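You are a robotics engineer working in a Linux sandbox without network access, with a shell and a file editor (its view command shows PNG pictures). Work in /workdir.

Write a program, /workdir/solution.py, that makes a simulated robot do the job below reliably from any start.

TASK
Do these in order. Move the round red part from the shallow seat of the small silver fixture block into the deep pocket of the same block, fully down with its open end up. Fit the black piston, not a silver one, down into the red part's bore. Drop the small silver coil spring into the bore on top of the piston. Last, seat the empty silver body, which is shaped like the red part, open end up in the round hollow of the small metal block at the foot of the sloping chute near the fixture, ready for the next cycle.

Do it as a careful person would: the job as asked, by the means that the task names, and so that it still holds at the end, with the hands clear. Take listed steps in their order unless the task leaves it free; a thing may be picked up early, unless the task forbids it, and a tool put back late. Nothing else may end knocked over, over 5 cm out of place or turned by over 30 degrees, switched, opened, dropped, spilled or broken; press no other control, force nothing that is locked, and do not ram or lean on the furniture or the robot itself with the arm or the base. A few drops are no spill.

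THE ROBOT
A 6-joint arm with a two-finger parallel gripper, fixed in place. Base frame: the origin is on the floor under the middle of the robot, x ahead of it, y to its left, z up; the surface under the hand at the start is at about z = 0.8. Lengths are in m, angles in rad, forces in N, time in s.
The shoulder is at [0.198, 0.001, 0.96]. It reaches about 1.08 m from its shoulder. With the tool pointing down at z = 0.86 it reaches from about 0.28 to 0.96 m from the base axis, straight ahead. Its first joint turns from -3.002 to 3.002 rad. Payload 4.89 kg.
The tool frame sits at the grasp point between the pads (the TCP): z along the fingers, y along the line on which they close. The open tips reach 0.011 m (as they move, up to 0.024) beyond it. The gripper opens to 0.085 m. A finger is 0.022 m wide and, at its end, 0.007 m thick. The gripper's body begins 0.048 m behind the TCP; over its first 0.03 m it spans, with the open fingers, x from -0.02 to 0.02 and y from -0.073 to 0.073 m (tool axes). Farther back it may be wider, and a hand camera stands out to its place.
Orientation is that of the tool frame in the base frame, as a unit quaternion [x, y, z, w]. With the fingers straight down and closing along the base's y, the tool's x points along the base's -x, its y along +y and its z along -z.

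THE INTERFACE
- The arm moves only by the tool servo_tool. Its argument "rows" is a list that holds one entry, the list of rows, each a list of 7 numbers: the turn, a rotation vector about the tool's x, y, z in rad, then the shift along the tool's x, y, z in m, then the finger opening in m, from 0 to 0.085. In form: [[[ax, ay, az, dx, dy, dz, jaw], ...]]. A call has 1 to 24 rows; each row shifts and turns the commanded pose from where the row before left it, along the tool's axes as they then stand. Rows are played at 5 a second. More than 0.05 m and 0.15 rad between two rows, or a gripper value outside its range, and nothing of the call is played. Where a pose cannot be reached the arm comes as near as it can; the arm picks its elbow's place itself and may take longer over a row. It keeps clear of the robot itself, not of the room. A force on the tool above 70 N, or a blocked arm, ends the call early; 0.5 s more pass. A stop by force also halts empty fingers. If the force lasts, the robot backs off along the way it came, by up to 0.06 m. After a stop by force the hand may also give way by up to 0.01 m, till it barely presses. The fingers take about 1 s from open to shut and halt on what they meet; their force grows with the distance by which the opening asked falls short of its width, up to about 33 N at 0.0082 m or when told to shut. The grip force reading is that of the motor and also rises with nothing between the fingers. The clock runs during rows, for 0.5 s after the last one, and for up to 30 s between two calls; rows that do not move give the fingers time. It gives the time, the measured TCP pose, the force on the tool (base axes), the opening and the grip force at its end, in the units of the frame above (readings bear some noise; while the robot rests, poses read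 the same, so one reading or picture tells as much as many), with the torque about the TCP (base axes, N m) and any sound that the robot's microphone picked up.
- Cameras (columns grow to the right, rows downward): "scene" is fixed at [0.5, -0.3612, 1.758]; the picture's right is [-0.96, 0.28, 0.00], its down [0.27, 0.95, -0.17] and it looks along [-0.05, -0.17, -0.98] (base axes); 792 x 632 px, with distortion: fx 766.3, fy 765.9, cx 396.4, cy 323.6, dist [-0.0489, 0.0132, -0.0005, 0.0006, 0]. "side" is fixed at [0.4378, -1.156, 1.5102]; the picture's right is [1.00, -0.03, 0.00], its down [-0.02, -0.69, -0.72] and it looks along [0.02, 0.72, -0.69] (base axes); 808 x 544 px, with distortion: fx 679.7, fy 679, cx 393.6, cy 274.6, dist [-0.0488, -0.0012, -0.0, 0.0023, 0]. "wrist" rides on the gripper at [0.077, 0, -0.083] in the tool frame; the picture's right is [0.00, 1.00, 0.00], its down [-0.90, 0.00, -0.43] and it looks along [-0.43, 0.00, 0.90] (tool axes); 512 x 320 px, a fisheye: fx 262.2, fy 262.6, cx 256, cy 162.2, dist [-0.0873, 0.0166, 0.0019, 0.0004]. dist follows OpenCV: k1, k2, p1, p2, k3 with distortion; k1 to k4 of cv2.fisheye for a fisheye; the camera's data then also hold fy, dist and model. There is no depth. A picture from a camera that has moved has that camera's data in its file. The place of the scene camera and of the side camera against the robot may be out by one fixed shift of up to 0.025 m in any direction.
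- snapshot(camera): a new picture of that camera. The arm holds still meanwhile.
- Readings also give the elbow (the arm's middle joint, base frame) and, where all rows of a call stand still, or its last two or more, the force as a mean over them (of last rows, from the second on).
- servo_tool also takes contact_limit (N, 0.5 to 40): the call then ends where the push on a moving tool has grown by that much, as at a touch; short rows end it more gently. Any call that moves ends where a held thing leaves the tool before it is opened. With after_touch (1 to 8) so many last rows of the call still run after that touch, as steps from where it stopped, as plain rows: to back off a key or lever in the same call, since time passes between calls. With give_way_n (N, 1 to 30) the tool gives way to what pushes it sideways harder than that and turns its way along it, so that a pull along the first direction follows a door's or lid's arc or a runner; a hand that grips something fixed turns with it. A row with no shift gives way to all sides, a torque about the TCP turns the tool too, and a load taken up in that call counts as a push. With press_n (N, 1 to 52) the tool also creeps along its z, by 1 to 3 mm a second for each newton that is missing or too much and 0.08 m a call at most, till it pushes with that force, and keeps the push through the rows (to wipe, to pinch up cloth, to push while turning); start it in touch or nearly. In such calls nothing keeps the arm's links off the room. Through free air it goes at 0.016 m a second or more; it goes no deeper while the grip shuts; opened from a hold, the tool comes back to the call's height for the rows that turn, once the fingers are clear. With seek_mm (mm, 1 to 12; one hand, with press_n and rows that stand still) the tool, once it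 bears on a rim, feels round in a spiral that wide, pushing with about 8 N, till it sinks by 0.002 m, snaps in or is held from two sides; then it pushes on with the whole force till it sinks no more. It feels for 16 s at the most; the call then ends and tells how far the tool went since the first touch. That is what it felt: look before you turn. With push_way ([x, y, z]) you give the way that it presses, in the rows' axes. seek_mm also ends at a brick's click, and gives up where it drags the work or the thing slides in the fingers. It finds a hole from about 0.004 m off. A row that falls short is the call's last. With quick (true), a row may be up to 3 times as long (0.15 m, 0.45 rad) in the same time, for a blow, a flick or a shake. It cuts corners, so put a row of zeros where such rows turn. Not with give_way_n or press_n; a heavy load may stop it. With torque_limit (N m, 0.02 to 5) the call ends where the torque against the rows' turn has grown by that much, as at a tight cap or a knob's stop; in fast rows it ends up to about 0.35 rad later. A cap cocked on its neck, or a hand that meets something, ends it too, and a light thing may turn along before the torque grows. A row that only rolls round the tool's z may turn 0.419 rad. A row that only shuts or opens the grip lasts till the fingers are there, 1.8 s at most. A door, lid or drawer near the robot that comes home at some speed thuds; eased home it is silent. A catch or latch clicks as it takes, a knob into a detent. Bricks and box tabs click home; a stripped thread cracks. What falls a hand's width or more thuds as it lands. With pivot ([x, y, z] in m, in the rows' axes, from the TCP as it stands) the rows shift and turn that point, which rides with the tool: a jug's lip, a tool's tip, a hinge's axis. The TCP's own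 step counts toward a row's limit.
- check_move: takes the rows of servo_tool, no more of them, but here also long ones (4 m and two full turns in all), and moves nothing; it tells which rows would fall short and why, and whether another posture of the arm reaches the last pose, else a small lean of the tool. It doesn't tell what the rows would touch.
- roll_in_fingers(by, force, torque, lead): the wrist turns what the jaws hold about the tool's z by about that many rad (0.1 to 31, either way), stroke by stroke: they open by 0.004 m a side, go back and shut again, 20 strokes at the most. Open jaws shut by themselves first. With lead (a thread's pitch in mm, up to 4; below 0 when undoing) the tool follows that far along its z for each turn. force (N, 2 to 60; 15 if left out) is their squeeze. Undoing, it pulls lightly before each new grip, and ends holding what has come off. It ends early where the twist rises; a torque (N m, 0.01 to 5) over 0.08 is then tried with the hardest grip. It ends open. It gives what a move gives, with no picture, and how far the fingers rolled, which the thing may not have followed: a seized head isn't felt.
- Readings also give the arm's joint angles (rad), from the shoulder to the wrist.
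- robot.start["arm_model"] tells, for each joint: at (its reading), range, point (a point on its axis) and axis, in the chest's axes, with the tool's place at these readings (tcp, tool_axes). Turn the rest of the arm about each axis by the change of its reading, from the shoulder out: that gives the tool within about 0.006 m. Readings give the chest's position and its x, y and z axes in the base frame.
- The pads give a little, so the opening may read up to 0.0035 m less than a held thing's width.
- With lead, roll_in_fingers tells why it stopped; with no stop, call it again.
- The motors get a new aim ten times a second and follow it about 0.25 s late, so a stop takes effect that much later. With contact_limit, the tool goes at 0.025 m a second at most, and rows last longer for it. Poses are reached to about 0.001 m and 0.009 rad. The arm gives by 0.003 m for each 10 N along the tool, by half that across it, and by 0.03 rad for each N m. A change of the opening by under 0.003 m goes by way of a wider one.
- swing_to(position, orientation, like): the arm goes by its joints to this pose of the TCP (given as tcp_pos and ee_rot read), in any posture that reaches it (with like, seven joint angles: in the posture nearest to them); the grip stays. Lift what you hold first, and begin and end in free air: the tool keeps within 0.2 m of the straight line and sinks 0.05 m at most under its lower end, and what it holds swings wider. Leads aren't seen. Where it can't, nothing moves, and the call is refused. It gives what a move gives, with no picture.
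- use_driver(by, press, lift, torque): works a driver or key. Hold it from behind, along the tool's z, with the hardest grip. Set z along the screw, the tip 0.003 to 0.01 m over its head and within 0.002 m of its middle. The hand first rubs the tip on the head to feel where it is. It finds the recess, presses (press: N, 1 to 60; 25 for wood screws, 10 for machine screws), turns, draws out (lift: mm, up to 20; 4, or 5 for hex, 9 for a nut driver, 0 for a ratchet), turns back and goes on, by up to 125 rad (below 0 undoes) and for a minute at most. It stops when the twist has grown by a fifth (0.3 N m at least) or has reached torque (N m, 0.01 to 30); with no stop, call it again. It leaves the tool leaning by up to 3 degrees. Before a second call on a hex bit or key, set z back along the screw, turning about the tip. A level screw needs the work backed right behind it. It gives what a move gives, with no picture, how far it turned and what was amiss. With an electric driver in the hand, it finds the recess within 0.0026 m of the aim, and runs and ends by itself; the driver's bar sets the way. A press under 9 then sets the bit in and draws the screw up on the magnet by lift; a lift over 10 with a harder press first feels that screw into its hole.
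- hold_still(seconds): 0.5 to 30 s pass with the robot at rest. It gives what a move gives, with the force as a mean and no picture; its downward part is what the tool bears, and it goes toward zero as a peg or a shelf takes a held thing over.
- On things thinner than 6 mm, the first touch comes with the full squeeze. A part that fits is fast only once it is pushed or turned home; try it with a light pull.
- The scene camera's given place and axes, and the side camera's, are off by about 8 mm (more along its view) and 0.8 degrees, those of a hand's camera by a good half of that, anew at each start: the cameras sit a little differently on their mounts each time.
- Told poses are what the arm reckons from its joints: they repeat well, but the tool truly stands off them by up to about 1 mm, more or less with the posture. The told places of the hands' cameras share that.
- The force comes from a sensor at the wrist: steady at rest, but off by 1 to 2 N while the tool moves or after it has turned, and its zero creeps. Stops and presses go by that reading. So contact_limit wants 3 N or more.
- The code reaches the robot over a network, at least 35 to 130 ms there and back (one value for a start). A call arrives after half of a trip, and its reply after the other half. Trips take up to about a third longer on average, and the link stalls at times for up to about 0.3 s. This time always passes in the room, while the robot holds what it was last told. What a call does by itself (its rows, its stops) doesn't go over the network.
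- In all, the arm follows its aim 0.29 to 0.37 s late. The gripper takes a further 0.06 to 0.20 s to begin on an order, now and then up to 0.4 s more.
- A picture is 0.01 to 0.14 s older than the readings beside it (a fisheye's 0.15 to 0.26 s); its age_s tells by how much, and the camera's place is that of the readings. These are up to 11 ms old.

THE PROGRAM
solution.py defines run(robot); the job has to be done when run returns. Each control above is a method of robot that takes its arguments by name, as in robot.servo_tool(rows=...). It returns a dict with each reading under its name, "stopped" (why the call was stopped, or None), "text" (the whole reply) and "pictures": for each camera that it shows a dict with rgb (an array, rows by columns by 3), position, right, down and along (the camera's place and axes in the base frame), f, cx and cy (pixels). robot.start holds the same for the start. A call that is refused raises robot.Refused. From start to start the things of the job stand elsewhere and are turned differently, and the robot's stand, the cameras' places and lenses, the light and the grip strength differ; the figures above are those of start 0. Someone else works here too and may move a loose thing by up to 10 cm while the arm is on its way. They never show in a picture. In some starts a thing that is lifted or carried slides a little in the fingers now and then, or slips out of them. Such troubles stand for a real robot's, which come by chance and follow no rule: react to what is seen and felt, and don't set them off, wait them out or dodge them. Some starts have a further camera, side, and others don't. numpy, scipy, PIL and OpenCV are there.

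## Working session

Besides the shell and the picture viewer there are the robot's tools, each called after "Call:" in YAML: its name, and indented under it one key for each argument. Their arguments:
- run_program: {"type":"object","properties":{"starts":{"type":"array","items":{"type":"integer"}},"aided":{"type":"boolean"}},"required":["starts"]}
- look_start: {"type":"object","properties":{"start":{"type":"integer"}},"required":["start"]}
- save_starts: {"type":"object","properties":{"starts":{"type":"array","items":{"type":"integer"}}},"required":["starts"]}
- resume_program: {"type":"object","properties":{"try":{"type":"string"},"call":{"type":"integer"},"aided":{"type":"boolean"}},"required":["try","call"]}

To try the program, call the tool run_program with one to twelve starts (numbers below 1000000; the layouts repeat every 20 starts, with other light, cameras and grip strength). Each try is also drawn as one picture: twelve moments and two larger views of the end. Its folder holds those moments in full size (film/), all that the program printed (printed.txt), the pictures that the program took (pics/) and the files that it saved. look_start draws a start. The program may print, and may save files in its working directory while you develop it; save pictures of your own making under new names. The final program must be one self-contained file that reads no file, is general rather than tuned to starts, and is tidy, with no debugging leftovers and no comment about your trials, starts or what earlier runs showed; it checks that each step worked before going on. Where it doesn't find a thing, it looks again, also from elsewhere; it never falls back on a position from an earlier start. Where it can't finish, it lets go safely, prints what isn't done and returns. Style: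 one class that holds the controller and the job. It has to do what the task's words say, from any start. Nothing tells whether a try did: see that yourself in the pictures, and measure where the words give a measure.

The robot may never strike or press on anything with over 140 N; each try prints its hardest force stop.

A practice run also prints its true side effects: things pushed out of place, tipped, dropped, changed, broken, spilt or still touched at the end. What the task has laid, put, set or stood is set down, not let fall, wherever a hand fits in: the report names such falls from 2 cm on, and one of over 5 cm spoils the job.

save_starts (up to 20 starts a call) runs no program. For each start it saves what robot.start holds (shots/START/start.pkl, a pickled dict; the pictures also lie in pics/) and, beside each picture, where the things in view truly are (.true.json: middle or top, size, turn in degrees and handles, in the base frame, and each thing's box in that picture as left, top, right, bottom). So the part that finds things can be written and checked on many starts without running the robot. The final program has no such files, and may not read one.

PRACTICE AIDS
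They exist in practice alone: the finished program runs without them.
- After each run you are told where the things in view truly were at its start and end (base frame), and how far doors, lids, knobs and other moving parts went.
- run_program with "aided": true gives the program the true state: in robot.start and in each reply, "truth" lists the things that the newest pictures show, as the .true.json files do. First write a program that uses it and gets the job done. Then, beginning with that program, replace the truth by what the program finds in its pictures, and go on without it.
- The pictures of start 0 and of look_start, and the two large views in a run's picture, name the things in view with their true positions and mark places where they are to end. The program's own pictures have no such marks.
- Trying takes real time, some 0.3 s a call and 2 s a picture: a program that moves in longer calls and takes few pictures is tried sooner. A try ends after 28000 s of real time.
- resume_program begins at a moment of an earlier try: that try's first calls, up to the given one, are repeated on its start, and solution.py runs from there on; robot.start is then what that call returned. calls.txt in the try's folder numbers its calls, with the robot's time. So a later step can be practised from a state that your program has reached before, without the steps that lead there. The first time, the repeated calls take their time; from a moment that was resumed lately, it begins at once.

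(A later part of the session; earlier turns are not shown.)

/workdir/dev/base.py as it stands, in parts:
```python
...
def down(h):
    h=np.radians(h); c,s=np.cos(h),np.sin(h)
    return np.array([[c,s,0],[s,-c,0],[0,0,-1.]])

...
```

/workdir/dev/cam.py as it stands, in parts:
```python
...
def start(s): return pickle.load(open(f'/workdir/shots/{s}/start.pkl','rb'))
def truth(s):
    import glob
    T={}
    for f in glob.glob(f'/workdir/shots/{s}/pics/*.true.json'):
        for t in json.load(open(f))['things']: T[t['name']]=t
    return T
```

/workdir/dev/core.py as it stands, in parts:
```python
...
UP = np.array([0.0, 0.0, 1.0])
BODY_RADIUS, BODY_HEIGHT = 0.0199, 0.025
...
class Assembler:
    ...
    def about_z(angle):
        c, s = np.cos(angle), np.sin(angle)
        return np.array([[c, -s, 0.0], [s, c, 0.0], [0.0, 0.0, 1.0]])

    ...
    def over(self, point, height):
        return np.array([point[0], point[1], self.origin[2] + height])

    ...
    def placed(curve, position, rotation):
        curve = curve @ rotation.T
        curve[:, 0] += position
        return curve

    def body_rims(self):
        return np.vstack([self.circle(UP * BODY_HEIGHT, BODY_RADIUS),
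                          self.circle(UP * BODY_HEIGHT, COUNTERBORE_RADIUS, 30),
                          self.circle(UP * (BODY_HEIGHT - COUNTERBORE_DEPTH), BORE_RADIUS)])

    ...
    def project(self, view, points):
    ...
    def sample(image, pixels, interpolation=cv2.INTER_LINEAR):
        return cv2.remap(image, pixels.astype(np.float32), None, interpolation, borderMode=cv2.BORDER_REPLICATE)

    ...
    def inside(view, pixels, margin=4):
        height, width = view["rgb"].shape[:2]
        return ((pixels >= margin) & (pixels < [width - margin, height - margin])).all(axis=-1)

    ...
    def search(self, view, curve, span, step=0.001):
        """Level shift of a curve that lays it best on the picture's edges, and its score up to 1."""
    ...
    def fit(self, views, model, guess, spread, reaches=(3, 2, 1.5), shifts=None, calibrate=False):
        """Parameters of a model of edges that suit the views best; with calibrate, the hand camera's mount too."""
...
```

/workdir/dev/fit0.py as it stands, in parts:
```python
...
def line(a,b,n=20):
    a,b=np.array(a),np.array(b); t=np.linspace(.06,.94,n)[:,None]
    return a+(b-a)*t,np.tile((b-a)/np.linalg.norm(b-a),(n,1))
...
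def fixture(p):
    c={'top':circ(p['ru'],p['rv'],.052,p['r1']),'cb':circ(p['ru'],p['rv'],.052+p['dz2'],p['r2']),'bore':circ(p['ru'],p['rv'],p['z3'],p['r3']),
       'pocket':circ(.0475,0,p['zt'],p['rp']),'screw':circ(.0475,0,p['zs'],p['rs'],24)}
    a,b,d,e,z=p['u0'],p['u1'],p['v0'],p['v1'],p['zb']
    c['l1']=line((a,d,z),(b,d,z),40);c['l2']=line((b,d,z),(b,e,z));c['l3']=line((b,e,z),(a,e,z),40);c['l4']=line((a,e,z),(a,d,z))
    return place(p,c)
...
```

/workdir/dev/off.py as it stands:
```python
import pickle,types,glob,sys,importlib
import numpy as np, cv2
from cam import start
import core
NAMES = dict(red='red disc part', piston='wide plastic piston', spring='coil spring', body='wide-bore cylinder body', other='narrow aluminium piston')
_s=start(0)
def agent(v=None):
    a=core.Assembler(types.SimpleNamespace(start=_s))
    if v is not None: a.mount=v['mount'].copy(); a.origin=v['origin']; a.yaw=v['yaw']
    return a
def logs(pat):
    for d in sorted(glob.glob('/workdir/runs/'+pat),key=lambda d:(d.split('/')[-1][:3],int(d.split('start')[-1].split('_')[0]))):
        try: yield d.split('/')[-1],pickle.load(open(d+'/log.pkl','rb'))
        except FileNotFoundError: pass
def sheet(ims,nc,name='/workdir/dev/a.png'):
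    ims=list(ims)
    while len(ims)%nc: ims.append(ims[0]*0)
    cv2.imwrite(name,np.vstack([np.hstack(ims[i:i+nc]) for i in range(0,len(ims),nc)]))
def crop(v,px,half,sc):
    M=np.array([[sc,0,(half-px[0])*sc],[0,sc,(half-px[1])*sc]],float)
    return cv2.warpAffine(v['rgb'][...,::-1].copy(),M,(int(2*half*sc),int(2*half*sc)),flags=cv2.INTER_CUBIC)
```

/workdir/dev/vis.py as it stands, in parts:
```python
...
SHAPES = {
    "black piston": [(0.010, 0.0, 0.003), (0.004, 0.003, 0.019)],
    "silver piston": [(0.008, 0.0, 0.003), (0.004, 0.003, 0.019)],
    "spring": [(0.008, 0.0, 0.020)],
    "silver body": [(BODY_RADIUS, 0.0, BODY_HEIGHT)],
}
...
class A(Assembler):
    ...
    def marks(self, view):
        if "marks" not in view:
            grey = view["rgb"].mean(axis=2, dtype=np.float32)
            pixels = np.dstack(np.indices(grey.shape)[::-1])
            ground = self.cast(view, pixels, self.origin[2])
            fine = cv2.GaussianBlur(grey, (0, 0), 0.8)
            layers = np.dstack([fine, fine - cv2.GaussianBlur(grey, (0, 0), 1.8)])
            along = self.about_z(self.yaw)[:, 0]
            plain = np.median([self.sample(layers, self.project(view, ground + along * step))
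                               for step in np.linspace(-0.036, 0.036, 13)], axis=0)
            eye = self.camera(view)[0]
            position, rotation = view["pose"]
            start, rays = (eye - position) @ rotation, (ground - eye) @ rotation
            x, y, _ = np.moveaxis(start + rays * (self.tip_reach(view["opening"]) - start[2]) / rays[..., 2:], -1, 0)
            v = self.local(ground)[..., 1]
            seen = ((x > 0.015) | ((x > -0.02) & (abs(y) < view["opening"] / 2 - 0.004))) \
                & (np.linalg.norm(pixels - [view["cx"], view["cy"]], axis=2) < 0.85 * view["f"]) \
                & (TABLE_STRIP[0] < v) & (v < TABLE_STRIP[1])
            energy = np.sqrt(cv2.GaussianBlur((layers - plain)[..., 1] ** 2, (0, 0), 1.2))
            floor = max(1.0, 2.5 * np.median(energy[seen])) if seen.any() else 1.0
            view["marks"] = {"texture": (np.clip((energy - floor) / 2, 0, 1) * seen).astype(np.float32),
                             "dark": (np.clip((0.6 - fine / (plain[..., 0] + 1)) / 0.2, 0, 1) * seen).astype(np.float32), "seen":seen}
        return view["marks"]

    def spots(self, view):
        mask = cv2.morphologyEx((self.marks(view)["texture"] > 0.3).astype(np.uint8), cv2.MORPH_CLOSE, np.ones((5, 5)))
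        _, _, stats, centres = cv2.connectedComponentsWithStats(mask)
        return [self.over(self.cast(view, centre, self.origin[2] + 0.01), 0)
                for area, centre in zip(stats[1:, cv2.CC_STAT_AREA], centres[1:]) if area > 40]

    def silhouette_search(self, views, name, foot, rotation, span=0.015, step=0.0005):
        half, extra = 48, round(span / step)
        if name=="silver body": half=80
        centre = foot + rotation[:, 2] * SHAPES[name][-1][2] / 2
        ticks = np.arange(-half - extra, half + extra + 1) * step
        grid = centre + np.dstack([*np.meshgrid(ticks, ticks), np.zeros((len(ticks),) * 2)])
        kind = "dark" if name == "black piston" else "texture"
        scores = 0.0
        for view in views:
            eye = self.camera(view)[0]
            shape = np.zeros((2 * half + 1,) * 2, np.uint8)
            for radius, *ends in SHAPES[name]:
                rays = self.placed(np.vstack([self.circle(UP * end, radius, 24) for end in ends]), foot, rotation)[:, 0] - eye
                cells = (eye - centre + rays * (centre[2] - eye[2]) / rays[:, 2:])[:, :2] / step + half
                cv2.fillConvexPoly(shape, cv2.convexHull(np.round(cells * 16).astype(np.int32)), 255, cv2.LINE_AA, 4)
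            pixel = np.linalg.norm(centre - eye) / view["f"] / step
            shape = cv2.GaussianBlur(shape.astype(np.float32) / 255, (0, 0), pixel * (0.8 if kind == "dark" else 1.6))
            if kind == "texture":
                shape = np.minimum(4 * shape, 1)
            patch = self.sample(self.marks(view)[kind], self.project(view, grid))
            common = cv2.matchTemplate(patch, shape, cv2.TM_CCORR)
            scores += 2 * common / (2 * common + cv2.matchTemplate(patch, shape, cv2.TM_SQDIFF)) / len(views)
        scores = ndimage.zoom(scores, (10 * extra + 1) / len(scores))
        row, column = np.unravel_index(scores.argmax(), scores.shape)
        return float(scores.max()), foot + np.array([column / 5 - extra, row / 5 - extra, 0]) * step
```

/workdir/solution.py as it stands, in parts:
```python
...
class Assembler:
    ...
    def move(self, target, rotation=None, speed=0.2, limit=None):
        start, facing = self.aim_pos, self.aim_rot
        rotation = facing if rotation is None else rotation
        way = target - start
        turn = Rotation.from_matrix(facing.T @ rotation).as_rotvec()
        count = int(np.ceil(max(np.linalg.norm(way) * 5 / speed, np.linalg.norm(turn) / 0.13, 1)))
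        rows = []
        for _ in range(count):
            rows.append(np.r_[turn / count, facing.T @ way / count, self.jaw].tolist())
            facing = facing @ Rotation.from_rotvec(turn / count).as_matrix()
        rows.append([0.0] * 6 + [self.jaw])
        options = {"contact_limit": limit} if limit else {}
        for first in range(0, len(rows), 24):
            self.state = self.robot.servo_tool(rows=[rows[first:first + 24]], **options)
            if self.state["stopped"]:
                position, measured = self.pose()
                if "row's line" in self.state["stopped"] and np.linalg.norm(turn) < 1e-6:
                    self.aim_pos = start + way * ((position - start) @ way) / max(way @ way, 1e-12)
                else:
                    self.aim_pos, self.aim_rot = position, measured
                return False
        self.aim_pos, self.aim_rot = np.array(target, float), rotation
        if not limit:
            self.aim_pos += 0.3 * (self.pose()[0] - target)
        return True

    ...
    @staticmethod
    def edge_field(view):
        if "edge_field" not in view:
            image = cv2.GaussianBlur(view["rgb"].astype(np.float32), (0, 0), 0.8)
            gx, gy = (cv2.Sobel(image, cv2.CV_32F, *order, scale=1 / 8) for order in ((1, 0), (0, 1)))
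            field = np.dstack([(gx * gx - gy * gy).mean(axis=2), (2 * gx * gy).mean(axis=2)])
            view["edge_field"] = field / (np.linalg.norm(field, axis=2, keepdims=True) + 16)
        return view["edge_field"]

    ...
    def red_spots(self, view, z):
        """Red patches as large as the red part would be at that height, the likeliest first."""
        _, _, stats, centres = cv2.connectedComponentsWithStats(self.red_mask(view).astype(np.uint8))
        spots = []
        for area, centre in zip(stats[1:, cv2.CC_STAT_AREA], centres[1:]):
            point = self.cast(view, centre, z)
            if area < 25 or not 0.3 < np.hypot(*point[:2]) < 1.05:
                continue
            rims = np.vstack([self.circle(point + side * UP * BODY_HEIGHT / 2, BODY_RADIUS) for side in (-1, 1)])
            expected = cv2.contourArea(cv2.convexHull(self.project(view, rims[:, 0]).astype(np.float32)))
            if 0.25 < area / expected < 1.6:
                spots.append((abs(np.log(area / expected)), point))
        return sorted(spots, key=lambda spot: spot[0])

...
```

View /workdir/dev/a.png

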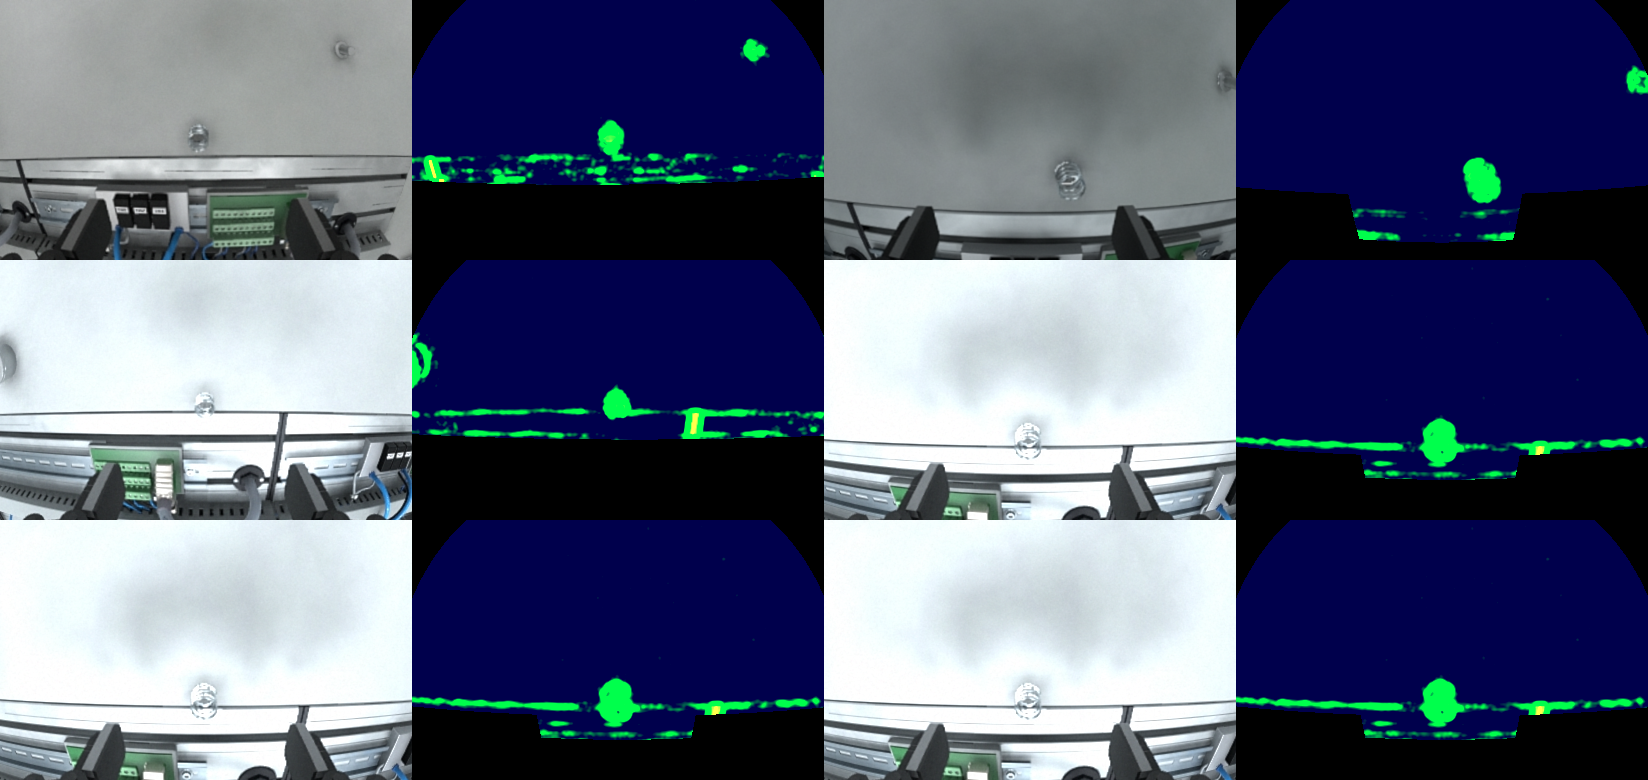

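```bash
cd /workdir/dev; python - <<'E'
s=open('vis.py').read()
s=s.replace('''            view["marks"] = {''','''            floor = floor + 0.5 * np.sqrt(cv2.GaussianBlur(plain[..., 1] ** 2, (0, 0), 1.2))
            view["marks"] = {''')
i=s.index('        mask = cv2.morph'); j=s.index('    def silhouette_search')
s=s[:i]+'''        ticks = np.arange(-0.3, 0.3, 0.002)
        grid = self.over(view["position"], 0.01) + np.dstack([*np.meshgrid(ticks, ticks), np.zeros((len(ticks),) * 2)])
        pixels = self.project(view, grid)
        density = cv2.GaussianBlur(self.sample(np.maximum(self.marks(view)["texture"],self.marks(view)["dark"]), pixels) * self.inside(view, pixels), (0, 0), 3)
        return [self.over(point, 0) for point in grid[(density > 0.35) & (density == ndimage.maximum_filter(density, 17))]]

'''+s[j:]
open('vis.py','w').write(s)
E
python t3.py | cut -c1-220
cat > t5.py <<'E'
from off import *
from core import *
np.set_printoptions(precision=1,suppress=True,linewidth=200)
def cup(a,V,foot):
    sh,q=a.search(V[0],a.placed(a.body_rims(),foot,np.eye(3)),.012)
    m=lambda x:a.placed(a.placed(a.body_rims(),-UP*BODY_HEIGHT,np.eye(3)),x[:3],cv2.Rodrigues(np.r_[x[3:],0])[0])
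    x=a.fit(V,m,np.r_[foot+sh+UP*BODY_HEIGHT,0,0],[.01,.01,.01,.3,.3],reaches=(5,4,3,2,1.5))
    R=cv2.Rodrigues(np.r_[x[3:],0])[0]
    return x[:3]-R[:,2]*.0125,np.degrees(x[3:]@a.about_z(a.yaw)[:2,:2]),q,a.search(V[0],m(x),0)[1]
for tag in('red over','red placed','body close','body over','body placed'):
  print(tag)
  for name,L in logs('00[45]*'):
    for v in L:
        if v['tag']!=tag: continue
        a=agent(v); t=v['truth'][NAMES[tag.split()[0]]]; c=np.array(t['centre'])
        if np.linalg.norm((c-v['pose'][0])[:2])>.04: continue
        p,tl,q0,q=cup(a,[v],c-UP*.0125+[.002,0,.003])
        print('  ',name[9:],(p-c)@a.about_z(a.yaw)*1e3,tl,t['tilt'],round(q0,2),round(q,2),end=';')
  print()
E
python t5.py
```

```text
missed 004_start2 15 survey other [470.77 162.07]
missed 005_start3 14 survey body [ 68.11 177.29]
missed 005_start3 15 survey other [447.94 163.95]
missed 005_start6 14 survey body [ 69.07 182.41]
missed 005_start6 15 survey piston [452.51 175.38]
missed 005_start6 15 survey other [468.09 164.61]
missed 005_start7 13 survey spring [ 47.38 178.51]
missed 005_start8 15 survey other [473.74 163.26]
missed 005_start9 13 survey piston [ 55.37 175.36]
missed 005_start11 14 survey body [ 61.72 171.23]
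missed 005_start11 15 survey other [472.86 160.69]
missed 005_start12 14 survey piston [445.19 183.5 ]
missed 005_start12 24 close spring [353.54 175.69]
missed 005_start13 14 survey body [ 66.17 183.94]
missed 005_start13 15 survey other [469.28 164.06]
missed 005_start14 15 survey other [447.81 167.62]
0.22139787673950195
survey piston 20 min [0.84 0.64 0.74 0.41] med [0.94 0.7  0.83 0.43] max [0.97 0.76 0.88 0.51] spr-oth  ('err', array([-0.28,  0.07]), array([1.72, 1.87]))
survey other 26 min [0.   0.67 0.52 0.17] med [0.   0.89 0.96 0.23] max [0.04 0.96 0.99 0.33] spr-oth [-0.16 -0.09  0.07  0.11  0.13] ('err', array([ 0.25, -0.32]), array([1.83, 1.45]))
survey spring 20 min [0.   0.86 0.94 0.16] med [0.   0.9  0.98 0.24] max [0.02 0.97 0.99 0.36] spr-oth [-0.01  0.05  0.07  0.11  0.11] ('err', array([0.39, 0.39]), array([1.84, 1.22]))
survey body 20 min [0.   0.46 0.52 0.74] med [0.54 0.52 0.61 0.82] max [0.91 0.67 0.75 0.92] spr-oth  ('err', array([ 0.07, -0.5 ]), array([1.5 , 1.65]))
survey None 19 min [0.   0.42 0.31 0.27] med [0.51 0.94 0.89 0.36] max [0.59 0.95 0.93 0.39] spr-oth  
approach piston 18 min [0.95 0.64 0.83 0.32] med [0.97 0.69 0.86 0.34] max [0.98 0.71 0.88 0.38] spr-oth  ('err', array([-0.04, -0.14]), array([0.73, 0.59]))
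approach other 18 min [0.   0.7  0.73 0.1 ] med [0.   0.94 0.87 0.15] max [0.03 0.99 0.96 0.25] spr-oth [-0.17 -0.15 -0.1   0.05  0.07] ('err', array([ 0.04, -0.57]), array([1.97, 1.62]))
approach spring 26 min [0.   0.76 0.87 0.13] med [0.   0.87 0.96 0.18] max [0.07 0.93 0.98 0.31] spr-oth [-0.01  0.02  0.09  0.15  0.16] ('err', array([-0.14, -0.18]), array([1.59, 2.19]))
approach body 19 min [0.14 0.42 0.53 0.46] med [0.57 0.48 0.57 0.87] max [0.71 0.6  0.69 0.9 ] spr-oth  ('err', array([-0.28,  0.  ]), array([0.85, 0.85]))
approach None 26 min [0.   0.41 0.33 0.13] med [0.49 0.86 0.78 0.31] max [0.6  0.95 0.84 0.78] spr-oth  
close piston 15 min [0.96 0.62 0.81 0.21] med [0.97 0.66 0.85 0.23] max [0.98 0.72 0.9  0.28] spr-oth  ('err', array([-0.21, -0.21]), array([0.72, 0.68]))
close other 8 min [0.   0.71 0.57 0.09] med [0.   0.95 0.79 0.11] max [0.02 0.97 0.91 0.13] spr-oth [-0.19 -0.18 -0.16 -0.04 -0.04] ('err', array([-0.28, -0.46]), array([1.01, 1.08]))
close spring 19 min [0.   0.77 0.84 0.12] med [0.   0.84 0.98 0.15] max [0.08 0.87 0.99 0.31] spr-oth [0.05 0.07 0.14 0.16 0.17] ('err', array([-0.07, -0.21]), array([0.81, 1.35]))
close body 15 min [0.14 0.49 0.58 0.78] med [0.78 0.52 0.62 0.88] max [0.91 0.54 0.64 0.93] spr-oth  ('err', array([-0.07, -0.28]), array([0.57, 1.14]))
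close None 7 min [0.   0.37 0.25 0.2 ] med [0.52 0.81 0.68 0.3 ] max [0.55 0.86 0.98 0.36] spr-oth  
red over
   1 [ 0.5 -1.5 -0.7] [-1.4 -0.4] 0 0.66 0.76;   2 [-0.4 -1.1  0.5] [-1.4 -0.8] 0 0.72 0.75;   3 [ 0.2 -1.2 -0.5] [-0.8  0.4] 0 0.66 0.74;   4 [-0.1 -1.3  0.5] [-1.2  0.8] 0 0.72 0.8;   5 [-2.  -0.7  0.3] [-1.2 -0.4] 0 0.67 0.75;   6 [ 0.6 -0.4 -0.5] [-0.7 -0.9] 2 0.75 0.83;   7 [-0.3 -0.4 -0.1] [-0.4  1.5] 0 0.68 0.77;   8 [-0.5 -1.1 -0.6] [-1.2 -0.2] 0 0.7 0.78;   9 [-0.7 -0.7 -0.5] [-0.2  1.7] 0 0.67 0.74;   11 [ 0.1 -0.3  0. ] [-0.7 -0. ] 0 0.69 0.79;   12 [ 0.5 -1.1 -1. ] [-1.  -0.2] 0 0.65 0.74;   13 [ 0.3 -0.3 -0.9] [-0.7  0.1] 0 0.68 0.78;   14 [ 0.1 -0.1 -0.4] [-0.9 -0.9] 0 0.72 0.81;
red placed
   1 [-0.4  0.4  1.8] [ 0.8 -0.3] 0 0.87 0.88;   2 [-0.1 -0.2  1.5] [ 0.7 -0.5] 0 0.89 0.89;   3 [0.3 0.2 0.8] [ 1.1 -0.1] 0 0.87 0.88;   4 [0.5 0.5 2.4] [1.3 0.2] 0 0.9 0.9;   5 [-0.8  0.6  1.8] [ 0.9 -0.8] 0 0.89 0.9;   6 [ 0.4 -6.1 -5.6] [-0.3  2.6] 27 0.44 0.5;   7 [-0.4 -0.1  0.4] [0.5 0.1] 0 0.87 0.87;   8 [-0.4 -0.2  0.9] [ 0.9 -0. ] 0 0.88 0.89;   9 [0.2 0.6 2.5] [ 1.6 -1.3] 0 0.85 0.87;   11 [ 0.2 -0.4  1.2] [ 0.8 -0.1] 0 0.89 0.89;   12 [ 0.1 -0.7  0.2] [0.8 0.6] 0 0.87 0.88;   13 [0.1 0.6 0.9] [1.  0.4] 0 0.89 0.89;   14 [-0.1  1.   0.7] [ 1.  -0.3] 0 0.87 0.88;
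body close
   1 [-0.3 -0.7  0.5] [ 0.7 -0.2] 0 0.93 0.92;   2 [-0.1 -0.6  0.6] [ 0.2 -0.6] 0 0.87 0.88;   2 [-0.3 -1.   0.2] [-0.   0.2] 0 0.88 0.89;   3 [ 0.9 -1.9 -0.4] [-0. -1.] 0 0.81 0.87;   4 [ 0.4 -0.5  1.1] [ 0.1 -1.7] 0 0.85 0.9;   5 [-1.  -0.3  1.2] [ 0.4 -1.3] 0 0.9 0.91;   6 [0.4 0.2 1.3] [ 0.  -0.6] 0 0.76 0.79;   7 [-0.  -2.  -0.6] [-0.3 -0.4] 0 0.88 0.89;   8 [-0.   1.6  3.7] [ 2.4 -0.2] 0 0.8 0.79;   9 [-1.  -0.5  0.3] [0.5 0.3] 0 0.86 0.87;   11 [-0.4 -1.  -0.4] [-0.2 -0.2] 0 0.85 0.91;   12 [ 0.5 -0.7 -0.5] [ 0.3 -0.1] 0 0.84 0.89;   13 [ 0.5 -1.1 -1.5] [-0.4 -0.2] 0 0.83 0.87;   14 [ 0.  -0.1 -1. ] [-0.7 -0.5] 0 0.82 0.89;
body over
   1 [ 0.5 -1.  -0.5] [-0.5  0.7] 0 0.49 0.65;   2 [ 0.5 -0.6  0.2] [-1.2 -0.5] 0 0.57 0.66;   3 [ 1.6 -0.5 -1.1] [-0.3 -0.9] 0 0.5 0.63;   4 [-0.  -0.5  1.9] [ 0.2 -0.2] 0 0.59 0.68;   5 [-1.9  0.3  2.3] [-0.   0.4] 0 0.59 0.61;   6 [ 0.9 -0.3 -0.8] [-1.2 -1. ] 0 0.63 0.71;   7 [ 0.1 -1.  -0.7] [-0.   0.1] 0 0.54 0.69;   8 [-1.2  0.8  2. ] [1.1 1.1] 0 0.59 0.66;   9 [-0.4  0.   0.8] [0.7 1.5] 0 0.52 0.62;   11 [ 1.  -1.  -0.2] [-0.3 -0.5] 0 0.55 0.72;   12 [-0.1 -0.7  0.3] [2.  0.8] 0 0.44 0.58;   13 [-0.2 -0.3 -0.6] [-0.3 -0.2] 0 0.51 0.68;   14 [ 0.8 -0.1 -1.6] [-1.7  0.6] 1 0.52 0.7;
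body placed
   1 [-0.3  0.5  3.5] [1.  1.1] 0 0.66 0.68;   2 [-0.7  0.   1.5] [0.6 0.1] 0 0.63 0.66;   3 [-0.   0.   1.5] [ 0.1 -0.4] 0 0.7 0.71;   4 [ 2.7  0.1 -0. ] [-2.3 -2. ] 14 0.54 0.55;   5 [-2.1  0.5  3.3] [0.3 1.2] 0 0.73 0.73;   6 [-0.3  0.8  1.5] [-0.5  0.6] 0 0.65 0.68;   7 [-0.4 -0.9  0.4] [-0.2 -1.7] 0 0.67 0.68;   8 [-0.2  0.4  1.3] [ 2.9 -1. ] 0 0.68 0.69;   9 [-0.  -0.   1.9] [-7.9 -5. ] 14 0.46 0.47;   11 [-0.6 -0.5  1.2] [-0.4  0.3] 0 0.73 0.75;   12 [-0.8 -0.2  1.6] [-1.1  1.5] 0 0.63 0.67;   13 [-1.   1.2  1.6] [2.4 1.3] 0 0.68 0.68;   14 [-1.1 -0.   0.2] [2.1 1.7] 0 0.65 0.7;
```

```bash
cd /workdir/dev; cat > t6.py <<'E'
from off import *
from cam import truth
np.set_printoptions(precision=3,suppress=True,linewidth=200)
s=start(0); print([k for k in s]); print(s['arm_model'])
for i in range(20):
    T=truth(i); s=start(i)
    print(i,np.array(s['tcp_pos']),np.array(s['joint angles' if 'joint angles' in s else 'joint_angles'])[[0,-1]],{k:round(float(np.hypot(*T[n]['centre'][:2])),2) for k,n in NAMES.items() if n in T})
E
python t6.py
```

```text
['stopped', 'text', 't', 'tcp_pos', 'ee_rot', 'wrist_force', 'wrist_torque', 'opening', 'finger_force', 'joint angles', 'elbow', 'chest position', 'chest axes', 'pictures', 'arm_model']
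{'at': [-1.56032, -0.02409, 0.0, 1.5523, 1.52908, 1.56923, -1.55963], 'range': [[-2.96706, 2.96706], [-1.65806, 1.95477], [0.0, 0.0], [0.03491, 2.86234], [-1.15192, 4.76475], [-2.96706, 2.96706], [-3.05433, 3.05433]], 'point': [[0.06, 0.0, 0.0], [0.198, 0.0014, 0.0], [0.198, 0.0014, 0.0], [0.0669, 0.0103, 0.4249], [0.071, -0.3813, 0.4415], [0.198, -0.38, 0.4415], [0.1992, -0.4801, 0.3416]], 'axis': [[0.0, 0.0, 1.0], [0.9999, 0.0104, 0.0], [0.0, 0.0, 0.0], [0.9999, 0.0104, 0.0], [-0.9999, -0.0104, 0.0], [-0.0104, 0.9999, -0.0008], [0.0017, -0.0008, -1.0]], 'slides': [False, False, False, False, False, False, False], 'tcp': [0.1994, -0.4802, 0.1996], 'tool_axes': [[-1.0, 0.0007, -0.0017], [0.0007, 1.0, -0.0008], [0.0017, -0.0008, -1.0]]}
0 [ 0.2   -0.48   1.159] [-1.56 -1.56] {'red': 0.86, 'piston': 0.63, 'spring': 0.71, 'body': 0.76}
1 [ 0.267 -0.573  1.085] [-1.445 -1.447] {'red': 0.92, 'piston': 0.63, 'spring': 0.71, 'body': 0.55, 'other': 0.57}
2 [ 0.051 -0.494  1.122] [-1.862 -1.864] {'red': 0.87, 'piston': 0.64, 'spring': 0.46, 'body': 0.63}
3 [ 0.037 -0.593  1.087] [-1.838 -1.84 ] {'red': 0.87, 'piston': 0.67, 'spring': 0.54, 'body': 0.77, 'other': 0.58}
4 [ 0.484 -0.165  1.113] [-0.67 -0.67] {'red': 0.92, 'piston': 0.67, 'spring': 0.59, 'body': 0.75}
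5 [ 0.371 -0.251  1.075] [-1.021 -1.021] {'red': 0.87, 'piston': 0.53, 'spring': 0.65, 'body': 0.68, 'other': 0.59}
6 [-0.119 -0.767  1.042] [-1.972 -1.972] {'red': 0.87, 'piston': 0.6, 'spring': 0.72, 'body': 0.78}
7 [ 0.207 -0.469  1.101] [-1.543 -1.543] {'red': 0.87, 'piston': 0.5, 'spring': 0.64, 'body': 0.7, 'other': 0.53}
8 [-0.096 -0.77   1.042] [-1.943 -1.941] {'red': 0.87, 'piston': 0.67, 'spring': 0.59, 'body': 0.75}
9 [ 0.195 -0.394  1.067] [-1.569 -1.569] {'red': 0.86, 'piston': 0.63, 'spring': 0.66, 'body': 0.48, 'other': 0.63}
10 [ 0.212 -0.439  1.08 ] [-1.531 -1.531] {'red': 0.87, 'piston': 0.5, 'spring': 0.81, 'body': 0.54, 'other': 0.58}
11 [ 0.433 -0.333  1.092] [-1. -1.] {'red': 0.92, 'piston': 0.7, 'spring': 0.62, 'body': 0.77, 'other': 0.62}
12 [ 0.129 -0.607  1.089] [-1.679 -1.679] {'red': 0.87, 'piston': 0.65, 'spring': 0.64, 'body': 0.64}
13 [ 0.523 -0.275  1.065] [-0.785 -0.785] {'red': 0.91, 'piston': 0.69, 'spring': 0.53, 'body': 0.77, 'other': 0.63}
14 [ 0.591 -0.201  1.124] [-0.6 -0.6] {'red': 0.92, 'piston': 0.66, 'spring': 0.76, 'body': 0.74}
15 [ 0.328 -0.39   1.098] [-1.255 -1.257] {'red': 0.82, 'piston': 0.59, 'spring': 0.6, 'body': 0.54, 'other': 0.57}
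16 [ 0.579 -0.198  1.105] [-0.607 -0.607] {'red': 0.81, 'piston': 0.57, 'spring': 0.49, 'body': 0.41, 'other': 0.53}
17 [ 0.367 -0.368  1.11 ] [-1.159 -1.159] {'red': 0.87, 'piston': 0.52, 'spring': 0.63, 'body': 0.7, 'other': 0.57}
18 [ 0.154 -0.463  1.171] [-1.658 -1.658] {'red': 0.92, 'piston': 0.64, 'spring': 0.55, 'body': 0.69}
19 [ 0.555 -0.08   1.162] [-0.431 -0.431] {'red': 0.86, 'piston': 0.43, 'spring': 0.65, 'body': 0.62, 'other': 0.5}
```

```bash
cd /workdir/dev; cp core.py core_old.py; cat > core.py <<'E'
"""Builds a cylinder in the workstation's fixture and readies the next body at the foot of the chute.

Station coordinates (u, v, height) have their origin on the table under the fixture's shallow seat; u runs
toward the deep pocket and v toward the robot. A part's pose is the middle of its foot and its rotation.
A curve is an array of (point, tangent) pairs. A turn of the hand counts from "camera toward +v".
"""
import cv2
import numpy as np
from scipy import ndimage
from scipy.optimize import least_squares
from scipy.spatial.transform import Rotation

UP, UPRIGHT = np.array([0.0, 0.0, 1.0]), np.eye(3)
DEG = np.pi / 180

# Parts. The red part and the silver body are both "cups". A shape is a stack of (radius, bottom, top).
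RED, BODY, PISTON, SILVER_PISTON, SPRING = "red part", "silver body", "black piston", "silver piston", "spring"
CUP_RADIUS, CUP_HEIGHT, COUNTERBORE_RADIUS, BORE_RADIUS, BORE_TOP = 0.0199, 0.025, 0.01575, 0.01055, 0.021
SHAPES = {
    RED: [(CUP_RADIUS, 0.0, CUP_HEIGHT)],
    BODY: [(CUP_RADIUS, 0.0, CUP_HEIGHT)],
    PISTON: [(0.010, 0.0, 0.003), (0.004, 0.003, 0.019)],
    SILVER_PISTON: [(0.008, 0.0, 0.003), (0.004, 0.003, 0.019)],
    SPRING: [(0.008, 0.0, 0.020)],
}
GRIP_LEVEL = {RED: 0.015, BODY: 0.013, PISTON: 0.011, SPRING: 0.011}  # fingertips above the part's foot

# Station, in station coordinates; the nest's outlines are in its own axes, x toward the chute.
NOMINAL_TABLE_Z = 0.8
BLOCK_OUTLINE = [(-0.042, -0.0256), (0.0782, -0.0256), (0.0782, 0.0256), (-0.042, 0.0256), (-0.042, -0.0256)]
BLOCK_TOP, SEAT_FLOOR, POCKET_FLOOR = 0.0303, 0.027, 0.014
POCKET_U, POCKET_MOUTH_RADIUS, SCREW_HOLE_RADIUS = 0.0475, 0.02355, 0.006
NEST_PLACE, NEST_YAW, NEST_TOP, NEST_FLOOR = (0.171, -0.017), -36 * DEG, 0.038, 0.030
NEST_OUTLINE = [(0.016, 0.0268), (-0.028, 0.0268), (-0.028, -0.0268), (0.016, -0.0268)]
NEST_HOLLOW = [(0.016, 0.022), (-0.004, 0.022), (-0.022, 0.009), (-0.022, -0.009), (-0.004, -0.022), (0.016, -0.022)]
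TABLE_BEGIN, TABLE_END, GATE_V = 0.16, 0.48, 0.23  # along v: the bare table, and where ways into the station begin

# Handling.
WIDE_OPEN = 0.085
TRAVEL_HEIGHT, CLOSE_HEIGHT = 0.10, 0.06  # of the empty tool, over the station and over the table
CARRY_OVER_TABLE, CARRY_OVER_STATION = 0.035, 0.058  # of a carried part's foot
MAX_LEAN = 35 * DEG
TOUCH = 3.5
TRIES = 7
MOUNT_SPREAD = np.array([0.004, 0.004, 0.010, 0.012, 0.012, 0.012])
PROBES = 0.001 * np.array([(0, 0), (0.8, 0), (-0.8, 0), (1.6, 0), (-1.6, 0), (0, 0.8), (0, -0.8), (2.4, 0), (-2.4, 0),
                           (1, 1), (-1, -1), (1, -1), (-1, 1), (3.2, 0), (-3.2, 0)])


class Assembler:
    def __init__(self, robot):
        self.robot = robot
        self.state = robot.start
        self.aim_pos, self.aim_rot = self.tool()
        self.jaw = WIDE_OPEN
        self.mount = np.zeros(6)  # error of the hand camera's told place: shift and turn, in its own axes
        self.origin = self.yaw = None  # the station's frame
        self.red = None  # foot of the red part, once it is in the pocket
        self.held = self.in_hand = self.taken_from = None

    # ---------------------------------------------------------------- geometry

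    @staticmethod
    def turned(vector):
        return cv2.Rodrigues(np.array(vector, float))[0]

    def about_z(self, angle):
        return self.turned(UP * angle)

    def at(self, u, v, height):
        return self.origin + self.about_z(self.yaw) @ [u, v, height]

    def local(self, points):
        return (points - self.origin) @ self.about_z(self.yaw)

    def over(self, point, height):
        return np.array([point[0], point[1], self.origin[2] + height])

    def on_table(self, point):
        return self.local(point)[1] > TABLE_BEGIN

    def hand(self, turn=0.0, lean=0.0):
        """Rotation of the tool pointing down, turned about the vertical and leaning about its closing line."""
        return self.about_z(self.yaw + np.pi / 2 + turn) @ np.diag([1.0, -1.0, -1.0]) @ self.turned([0, lean, 0])

    @staticmethod
    def tip_reach(opening):
        """How far the fingertips, which swing on links, stand beyond the TCP."""
        return np.sqrt(0.0572 ** 2 - (opening / 2 - 0.0054) ** 2) - 0.033

    @staticmethod
    def grid(centre, cells, step):
        ticks = np.arange(-cells, cells + 1) * step
        return centre + np.dstack([*np.meshgrid(ticks, ticks), np.zeros((len(ticks), len(ticks)))])

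    @staticmethod
    def circle(centre, radius, count=60):
        angles = np.linspace(0, 2 * np.pi, count, endpoint=False)
        radial = np.c_[np.cos(angles), np.sin(angles), np.zeros(count)]
        return np.stack([centre + radius * radial, np.cross(UP, radial)], axis=1)

    @staticmethod
    def polyline(corners, height):
        pieces = []
        for a, b in zip(corners, corners[1:]):
            a, b = np.array([*a, height]), np.array([*b, height])
            length = np.linalg.norm(b - a)
            pieces += [[a + (b - a) * t, (b - a) / length] for t in np.linspace(0.08, 0.92, int(length / 0.0025))]
        return np.array(pieces)

    @staticmethod
    def placed(curve, position, rotation=UPRIGHT):
        curve = curve @ rotation.T
        curve[:, 0] += position
        return curve

    def cup_rims(self, foot, rotation=UPRIGHT):
        rims = [self.circle(UP * CUP_HEIGHT, CUP_RADIUS), self.circle(UP * CUP_HEIGHT, COUNTERBORE_RADIUS, 30),
                self.circle(UP * BORE_TOP, BORE_RADIUS)]
        return self.placed(np.vstack(rims), foot, rotation)

    def fixture_edges(self, origin, yaw):
        edges = [self.polyline(BLOCK_OUTLINE, BLOCK_TOP),
                 self.circle([POCKET_U, 0, BLOCK_TOP], POCKET_MOUTH_RADIUS, 80),
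                 self.circle([POCKET_U, 0, POCKET_FLOOR], SCREW_HOLE_RADIUS, 20)]
        return self.placed(np.vstack(edges), origin, self.about_z(yaw))

    def nest_edges(self, place):
        edges = [self.polyline(NEST_OUTLINE, NEST_TOP), self.polyline(NEST_HOLLOW, NEST_TOP)]
        return self.placed(np.vstack(edges), self.over(place, 0), self.about_z(place[2]))

    # ---------------------------------------------------------------- arm

    def tool(self):
        return np.array(self.state["tcp_pos"]), Rotation.from_quat(self.state["ee_rot"]).as_matrix()

    def move(self, target, rotation=None, speed=0.2, limit=None):
        """Straight move of the tool; False if it was stopped. Rows are relative, so their sum is kept as the aim."""
        start, facing = self.aim_pos, self.aim_rot
        way = target - start
        turn = np.zeros(3) if rotation is None else self.turn_to(rotation)
        count = int(np.ceil(max(np.linalg.norm(way) * 5 / speed, np.linalg.norm(turn) / 0.13, 1)))
        rows = []
        for share in np.arange(1, count + 1) / count:
            shift = np.round((start + share * way - self.aim_pos) @ self.aim_rot, 4)
            step = np.round(self.turn_to(facing @ self.turned(share * turn)), 3)
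            self.aim_pos, self.aim_rot = self.aim_pos + self.aim_rot @ shift, self.aim_rot @ self.turned(step)
            rows.append(np.r_[step, shift, self.jaw].tolist())
        rows.append([0.0] * 6 + [self.jaw])
        options = {"contact_limit": limit} if limit else {}
        for first in range(0, count, 24):
            self.state = self.robot.servo_tool(rows=[rows[first:first + 24]], **options)
            position, measured = self.tool()
            if self.state["stopped"]:
                if "row's line" in self.state["stopped"] and rotation is None:
                    self.aim_pos = start + way * ((position - start) @ way) / max(way @ way, 1e-12)
                else:
                    self.aim_pos, self.aim_rot = position, measured
                return False
        if not limit:
            self.aim_pos = self.aim_pos + 0.4 * (position - self.aim_pos)
            self.aim_rot = self.aim_rot @ self.turned(0.2 * self.turn_to(measured))
        return True

    def turn_to(self, rotation):
        return Rotation.from_matrix(self.aim_rot.T @ rotation).as_rotvec()

    def settle(self, target, rotation):
        for _ in range(4):
            if not self.move(target, rotation, speed=0.06):
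                return False
            if np.linalg.norm((self.tool()[0] - target)[:2]) < 0.0003:
                break
        return True

    def gates(self, start, goal):
        """The station is entered and left straight along v, clear of its tall magazine."""
        if self.on_table(start) == self.on_table(goal):
            return []
        return [self.at(self.local(goal if self.on_table(start) else start)[0], GATE_V, 0)]

    def travel(self, point, height, turn=0.0):
        """Takes the empty hand to a height over a point: up, across and down."""
        gates = self.gates(self.aim_pos, point)
        level = max(self.local(self.aim_pos)[2], height, TRAVEL_HEIGHT if gates else 0)
        if level > self.local(self.aim_pos)[2] + 0.015:
            self.move(self.over(self.aim_pos, level))
        self.jaw = WIDE_OPEN
        for stop in gates + [point]:
            self.move(self.over(stop, level), self.hand(turn))
        if level > height + 0.002:
            self.move(self.over(point, height))

    def set_jaw(self, opening):
        self.jaw = float(opening)
        self.state = self.robot.servo_tool(rows=[[[0.0] * 6 + [self.jaw]] * 3])

    # ---------------------------------------------------------------- cameras

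    def view_of(self, pictures, name):
        picture = pictures[name]
        axes = Rotation.from_matrix(np.array([picture[key] for key in ("right", "down", "along")]).T).as_matrix()
        return dict(picture, axes=axes, on_hand=name == "wrist", tool=self.tool())

    def look(self):
        return self.view_of(self.robot.snapshot(camera="wrist")["pictures"], "wrist")

    def look_around(self, point, height, turns):
        views = []
        for turn in turns:
            self.travel(point, height, turn * DEG)
            views.append(self.look())
        return views

    def camera(self, view):
        position, axes = np.array(view["position"]), view["axes"]
        if view["on_hand"]:
            return position + axes @ self.mount[:3], axes @ self.turned(self.mount[3:])
        return position, axes

    def project(self, view, points):
        position, axes = self.camera(view)
        x, y, z = np.moveaxis((points - position) @ axes, -1, 0)
        k = view.get("dist", np.zeros(5))
        if view.get("model") == "fisheye":
            r = np.hypot(x, y) + 1e-12
            angle = np.arctan2(r, z)
            s = angle ** 2
            scale = angle * (1 + s * (k[0] + s * (k[1] + s * (k[2] + s * k[3])))) / r
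            x, y = x * scale, y * scale
        else:
            x, y = x / np.maximum(z, 1e-3), y / np.maximum(z, 1e-3)
            s = np.minimum(x * x + y * y, 1.5)
            scale = 1 + s * (k[0] + s * (k[1] + s * k[4]))
            x, y = (x * scale + 2 * k[2] * x * y + k[3] * (s + 2 * x * x),
                    y * scale + 2 * k[3] * x * y + k[2] * (s + 2 * y * y))
        return np.stack([view["f"] * x + view["cx"], view.get("fy", view["f"]) * y + view["cy"]], axis=-1)

    def cast(self, view, pixels, z):
        """Where the rays through pixels meet the level plane at z."""
        lens = np.array([[view["f"], 0, view["cx"]], [0, view.get("fy", view["f"]), view["cy"]], [0, 0, 1]])
        undistort = cv2.fisheye.undistortPoints if view.get("model") == "fisheye" else cv2.undistortPoints
        pixels = np.array(pixels, float)
        flat = undistort(pixels.reshape(-1, 1, 2), lens, np.array(view.get("dist", np.zeros(5)), float))
        position, axes = self.camera(view)
        rays = flat.reshape(pixels.shape) @ axes[:, :2].T + axes[:, 2]
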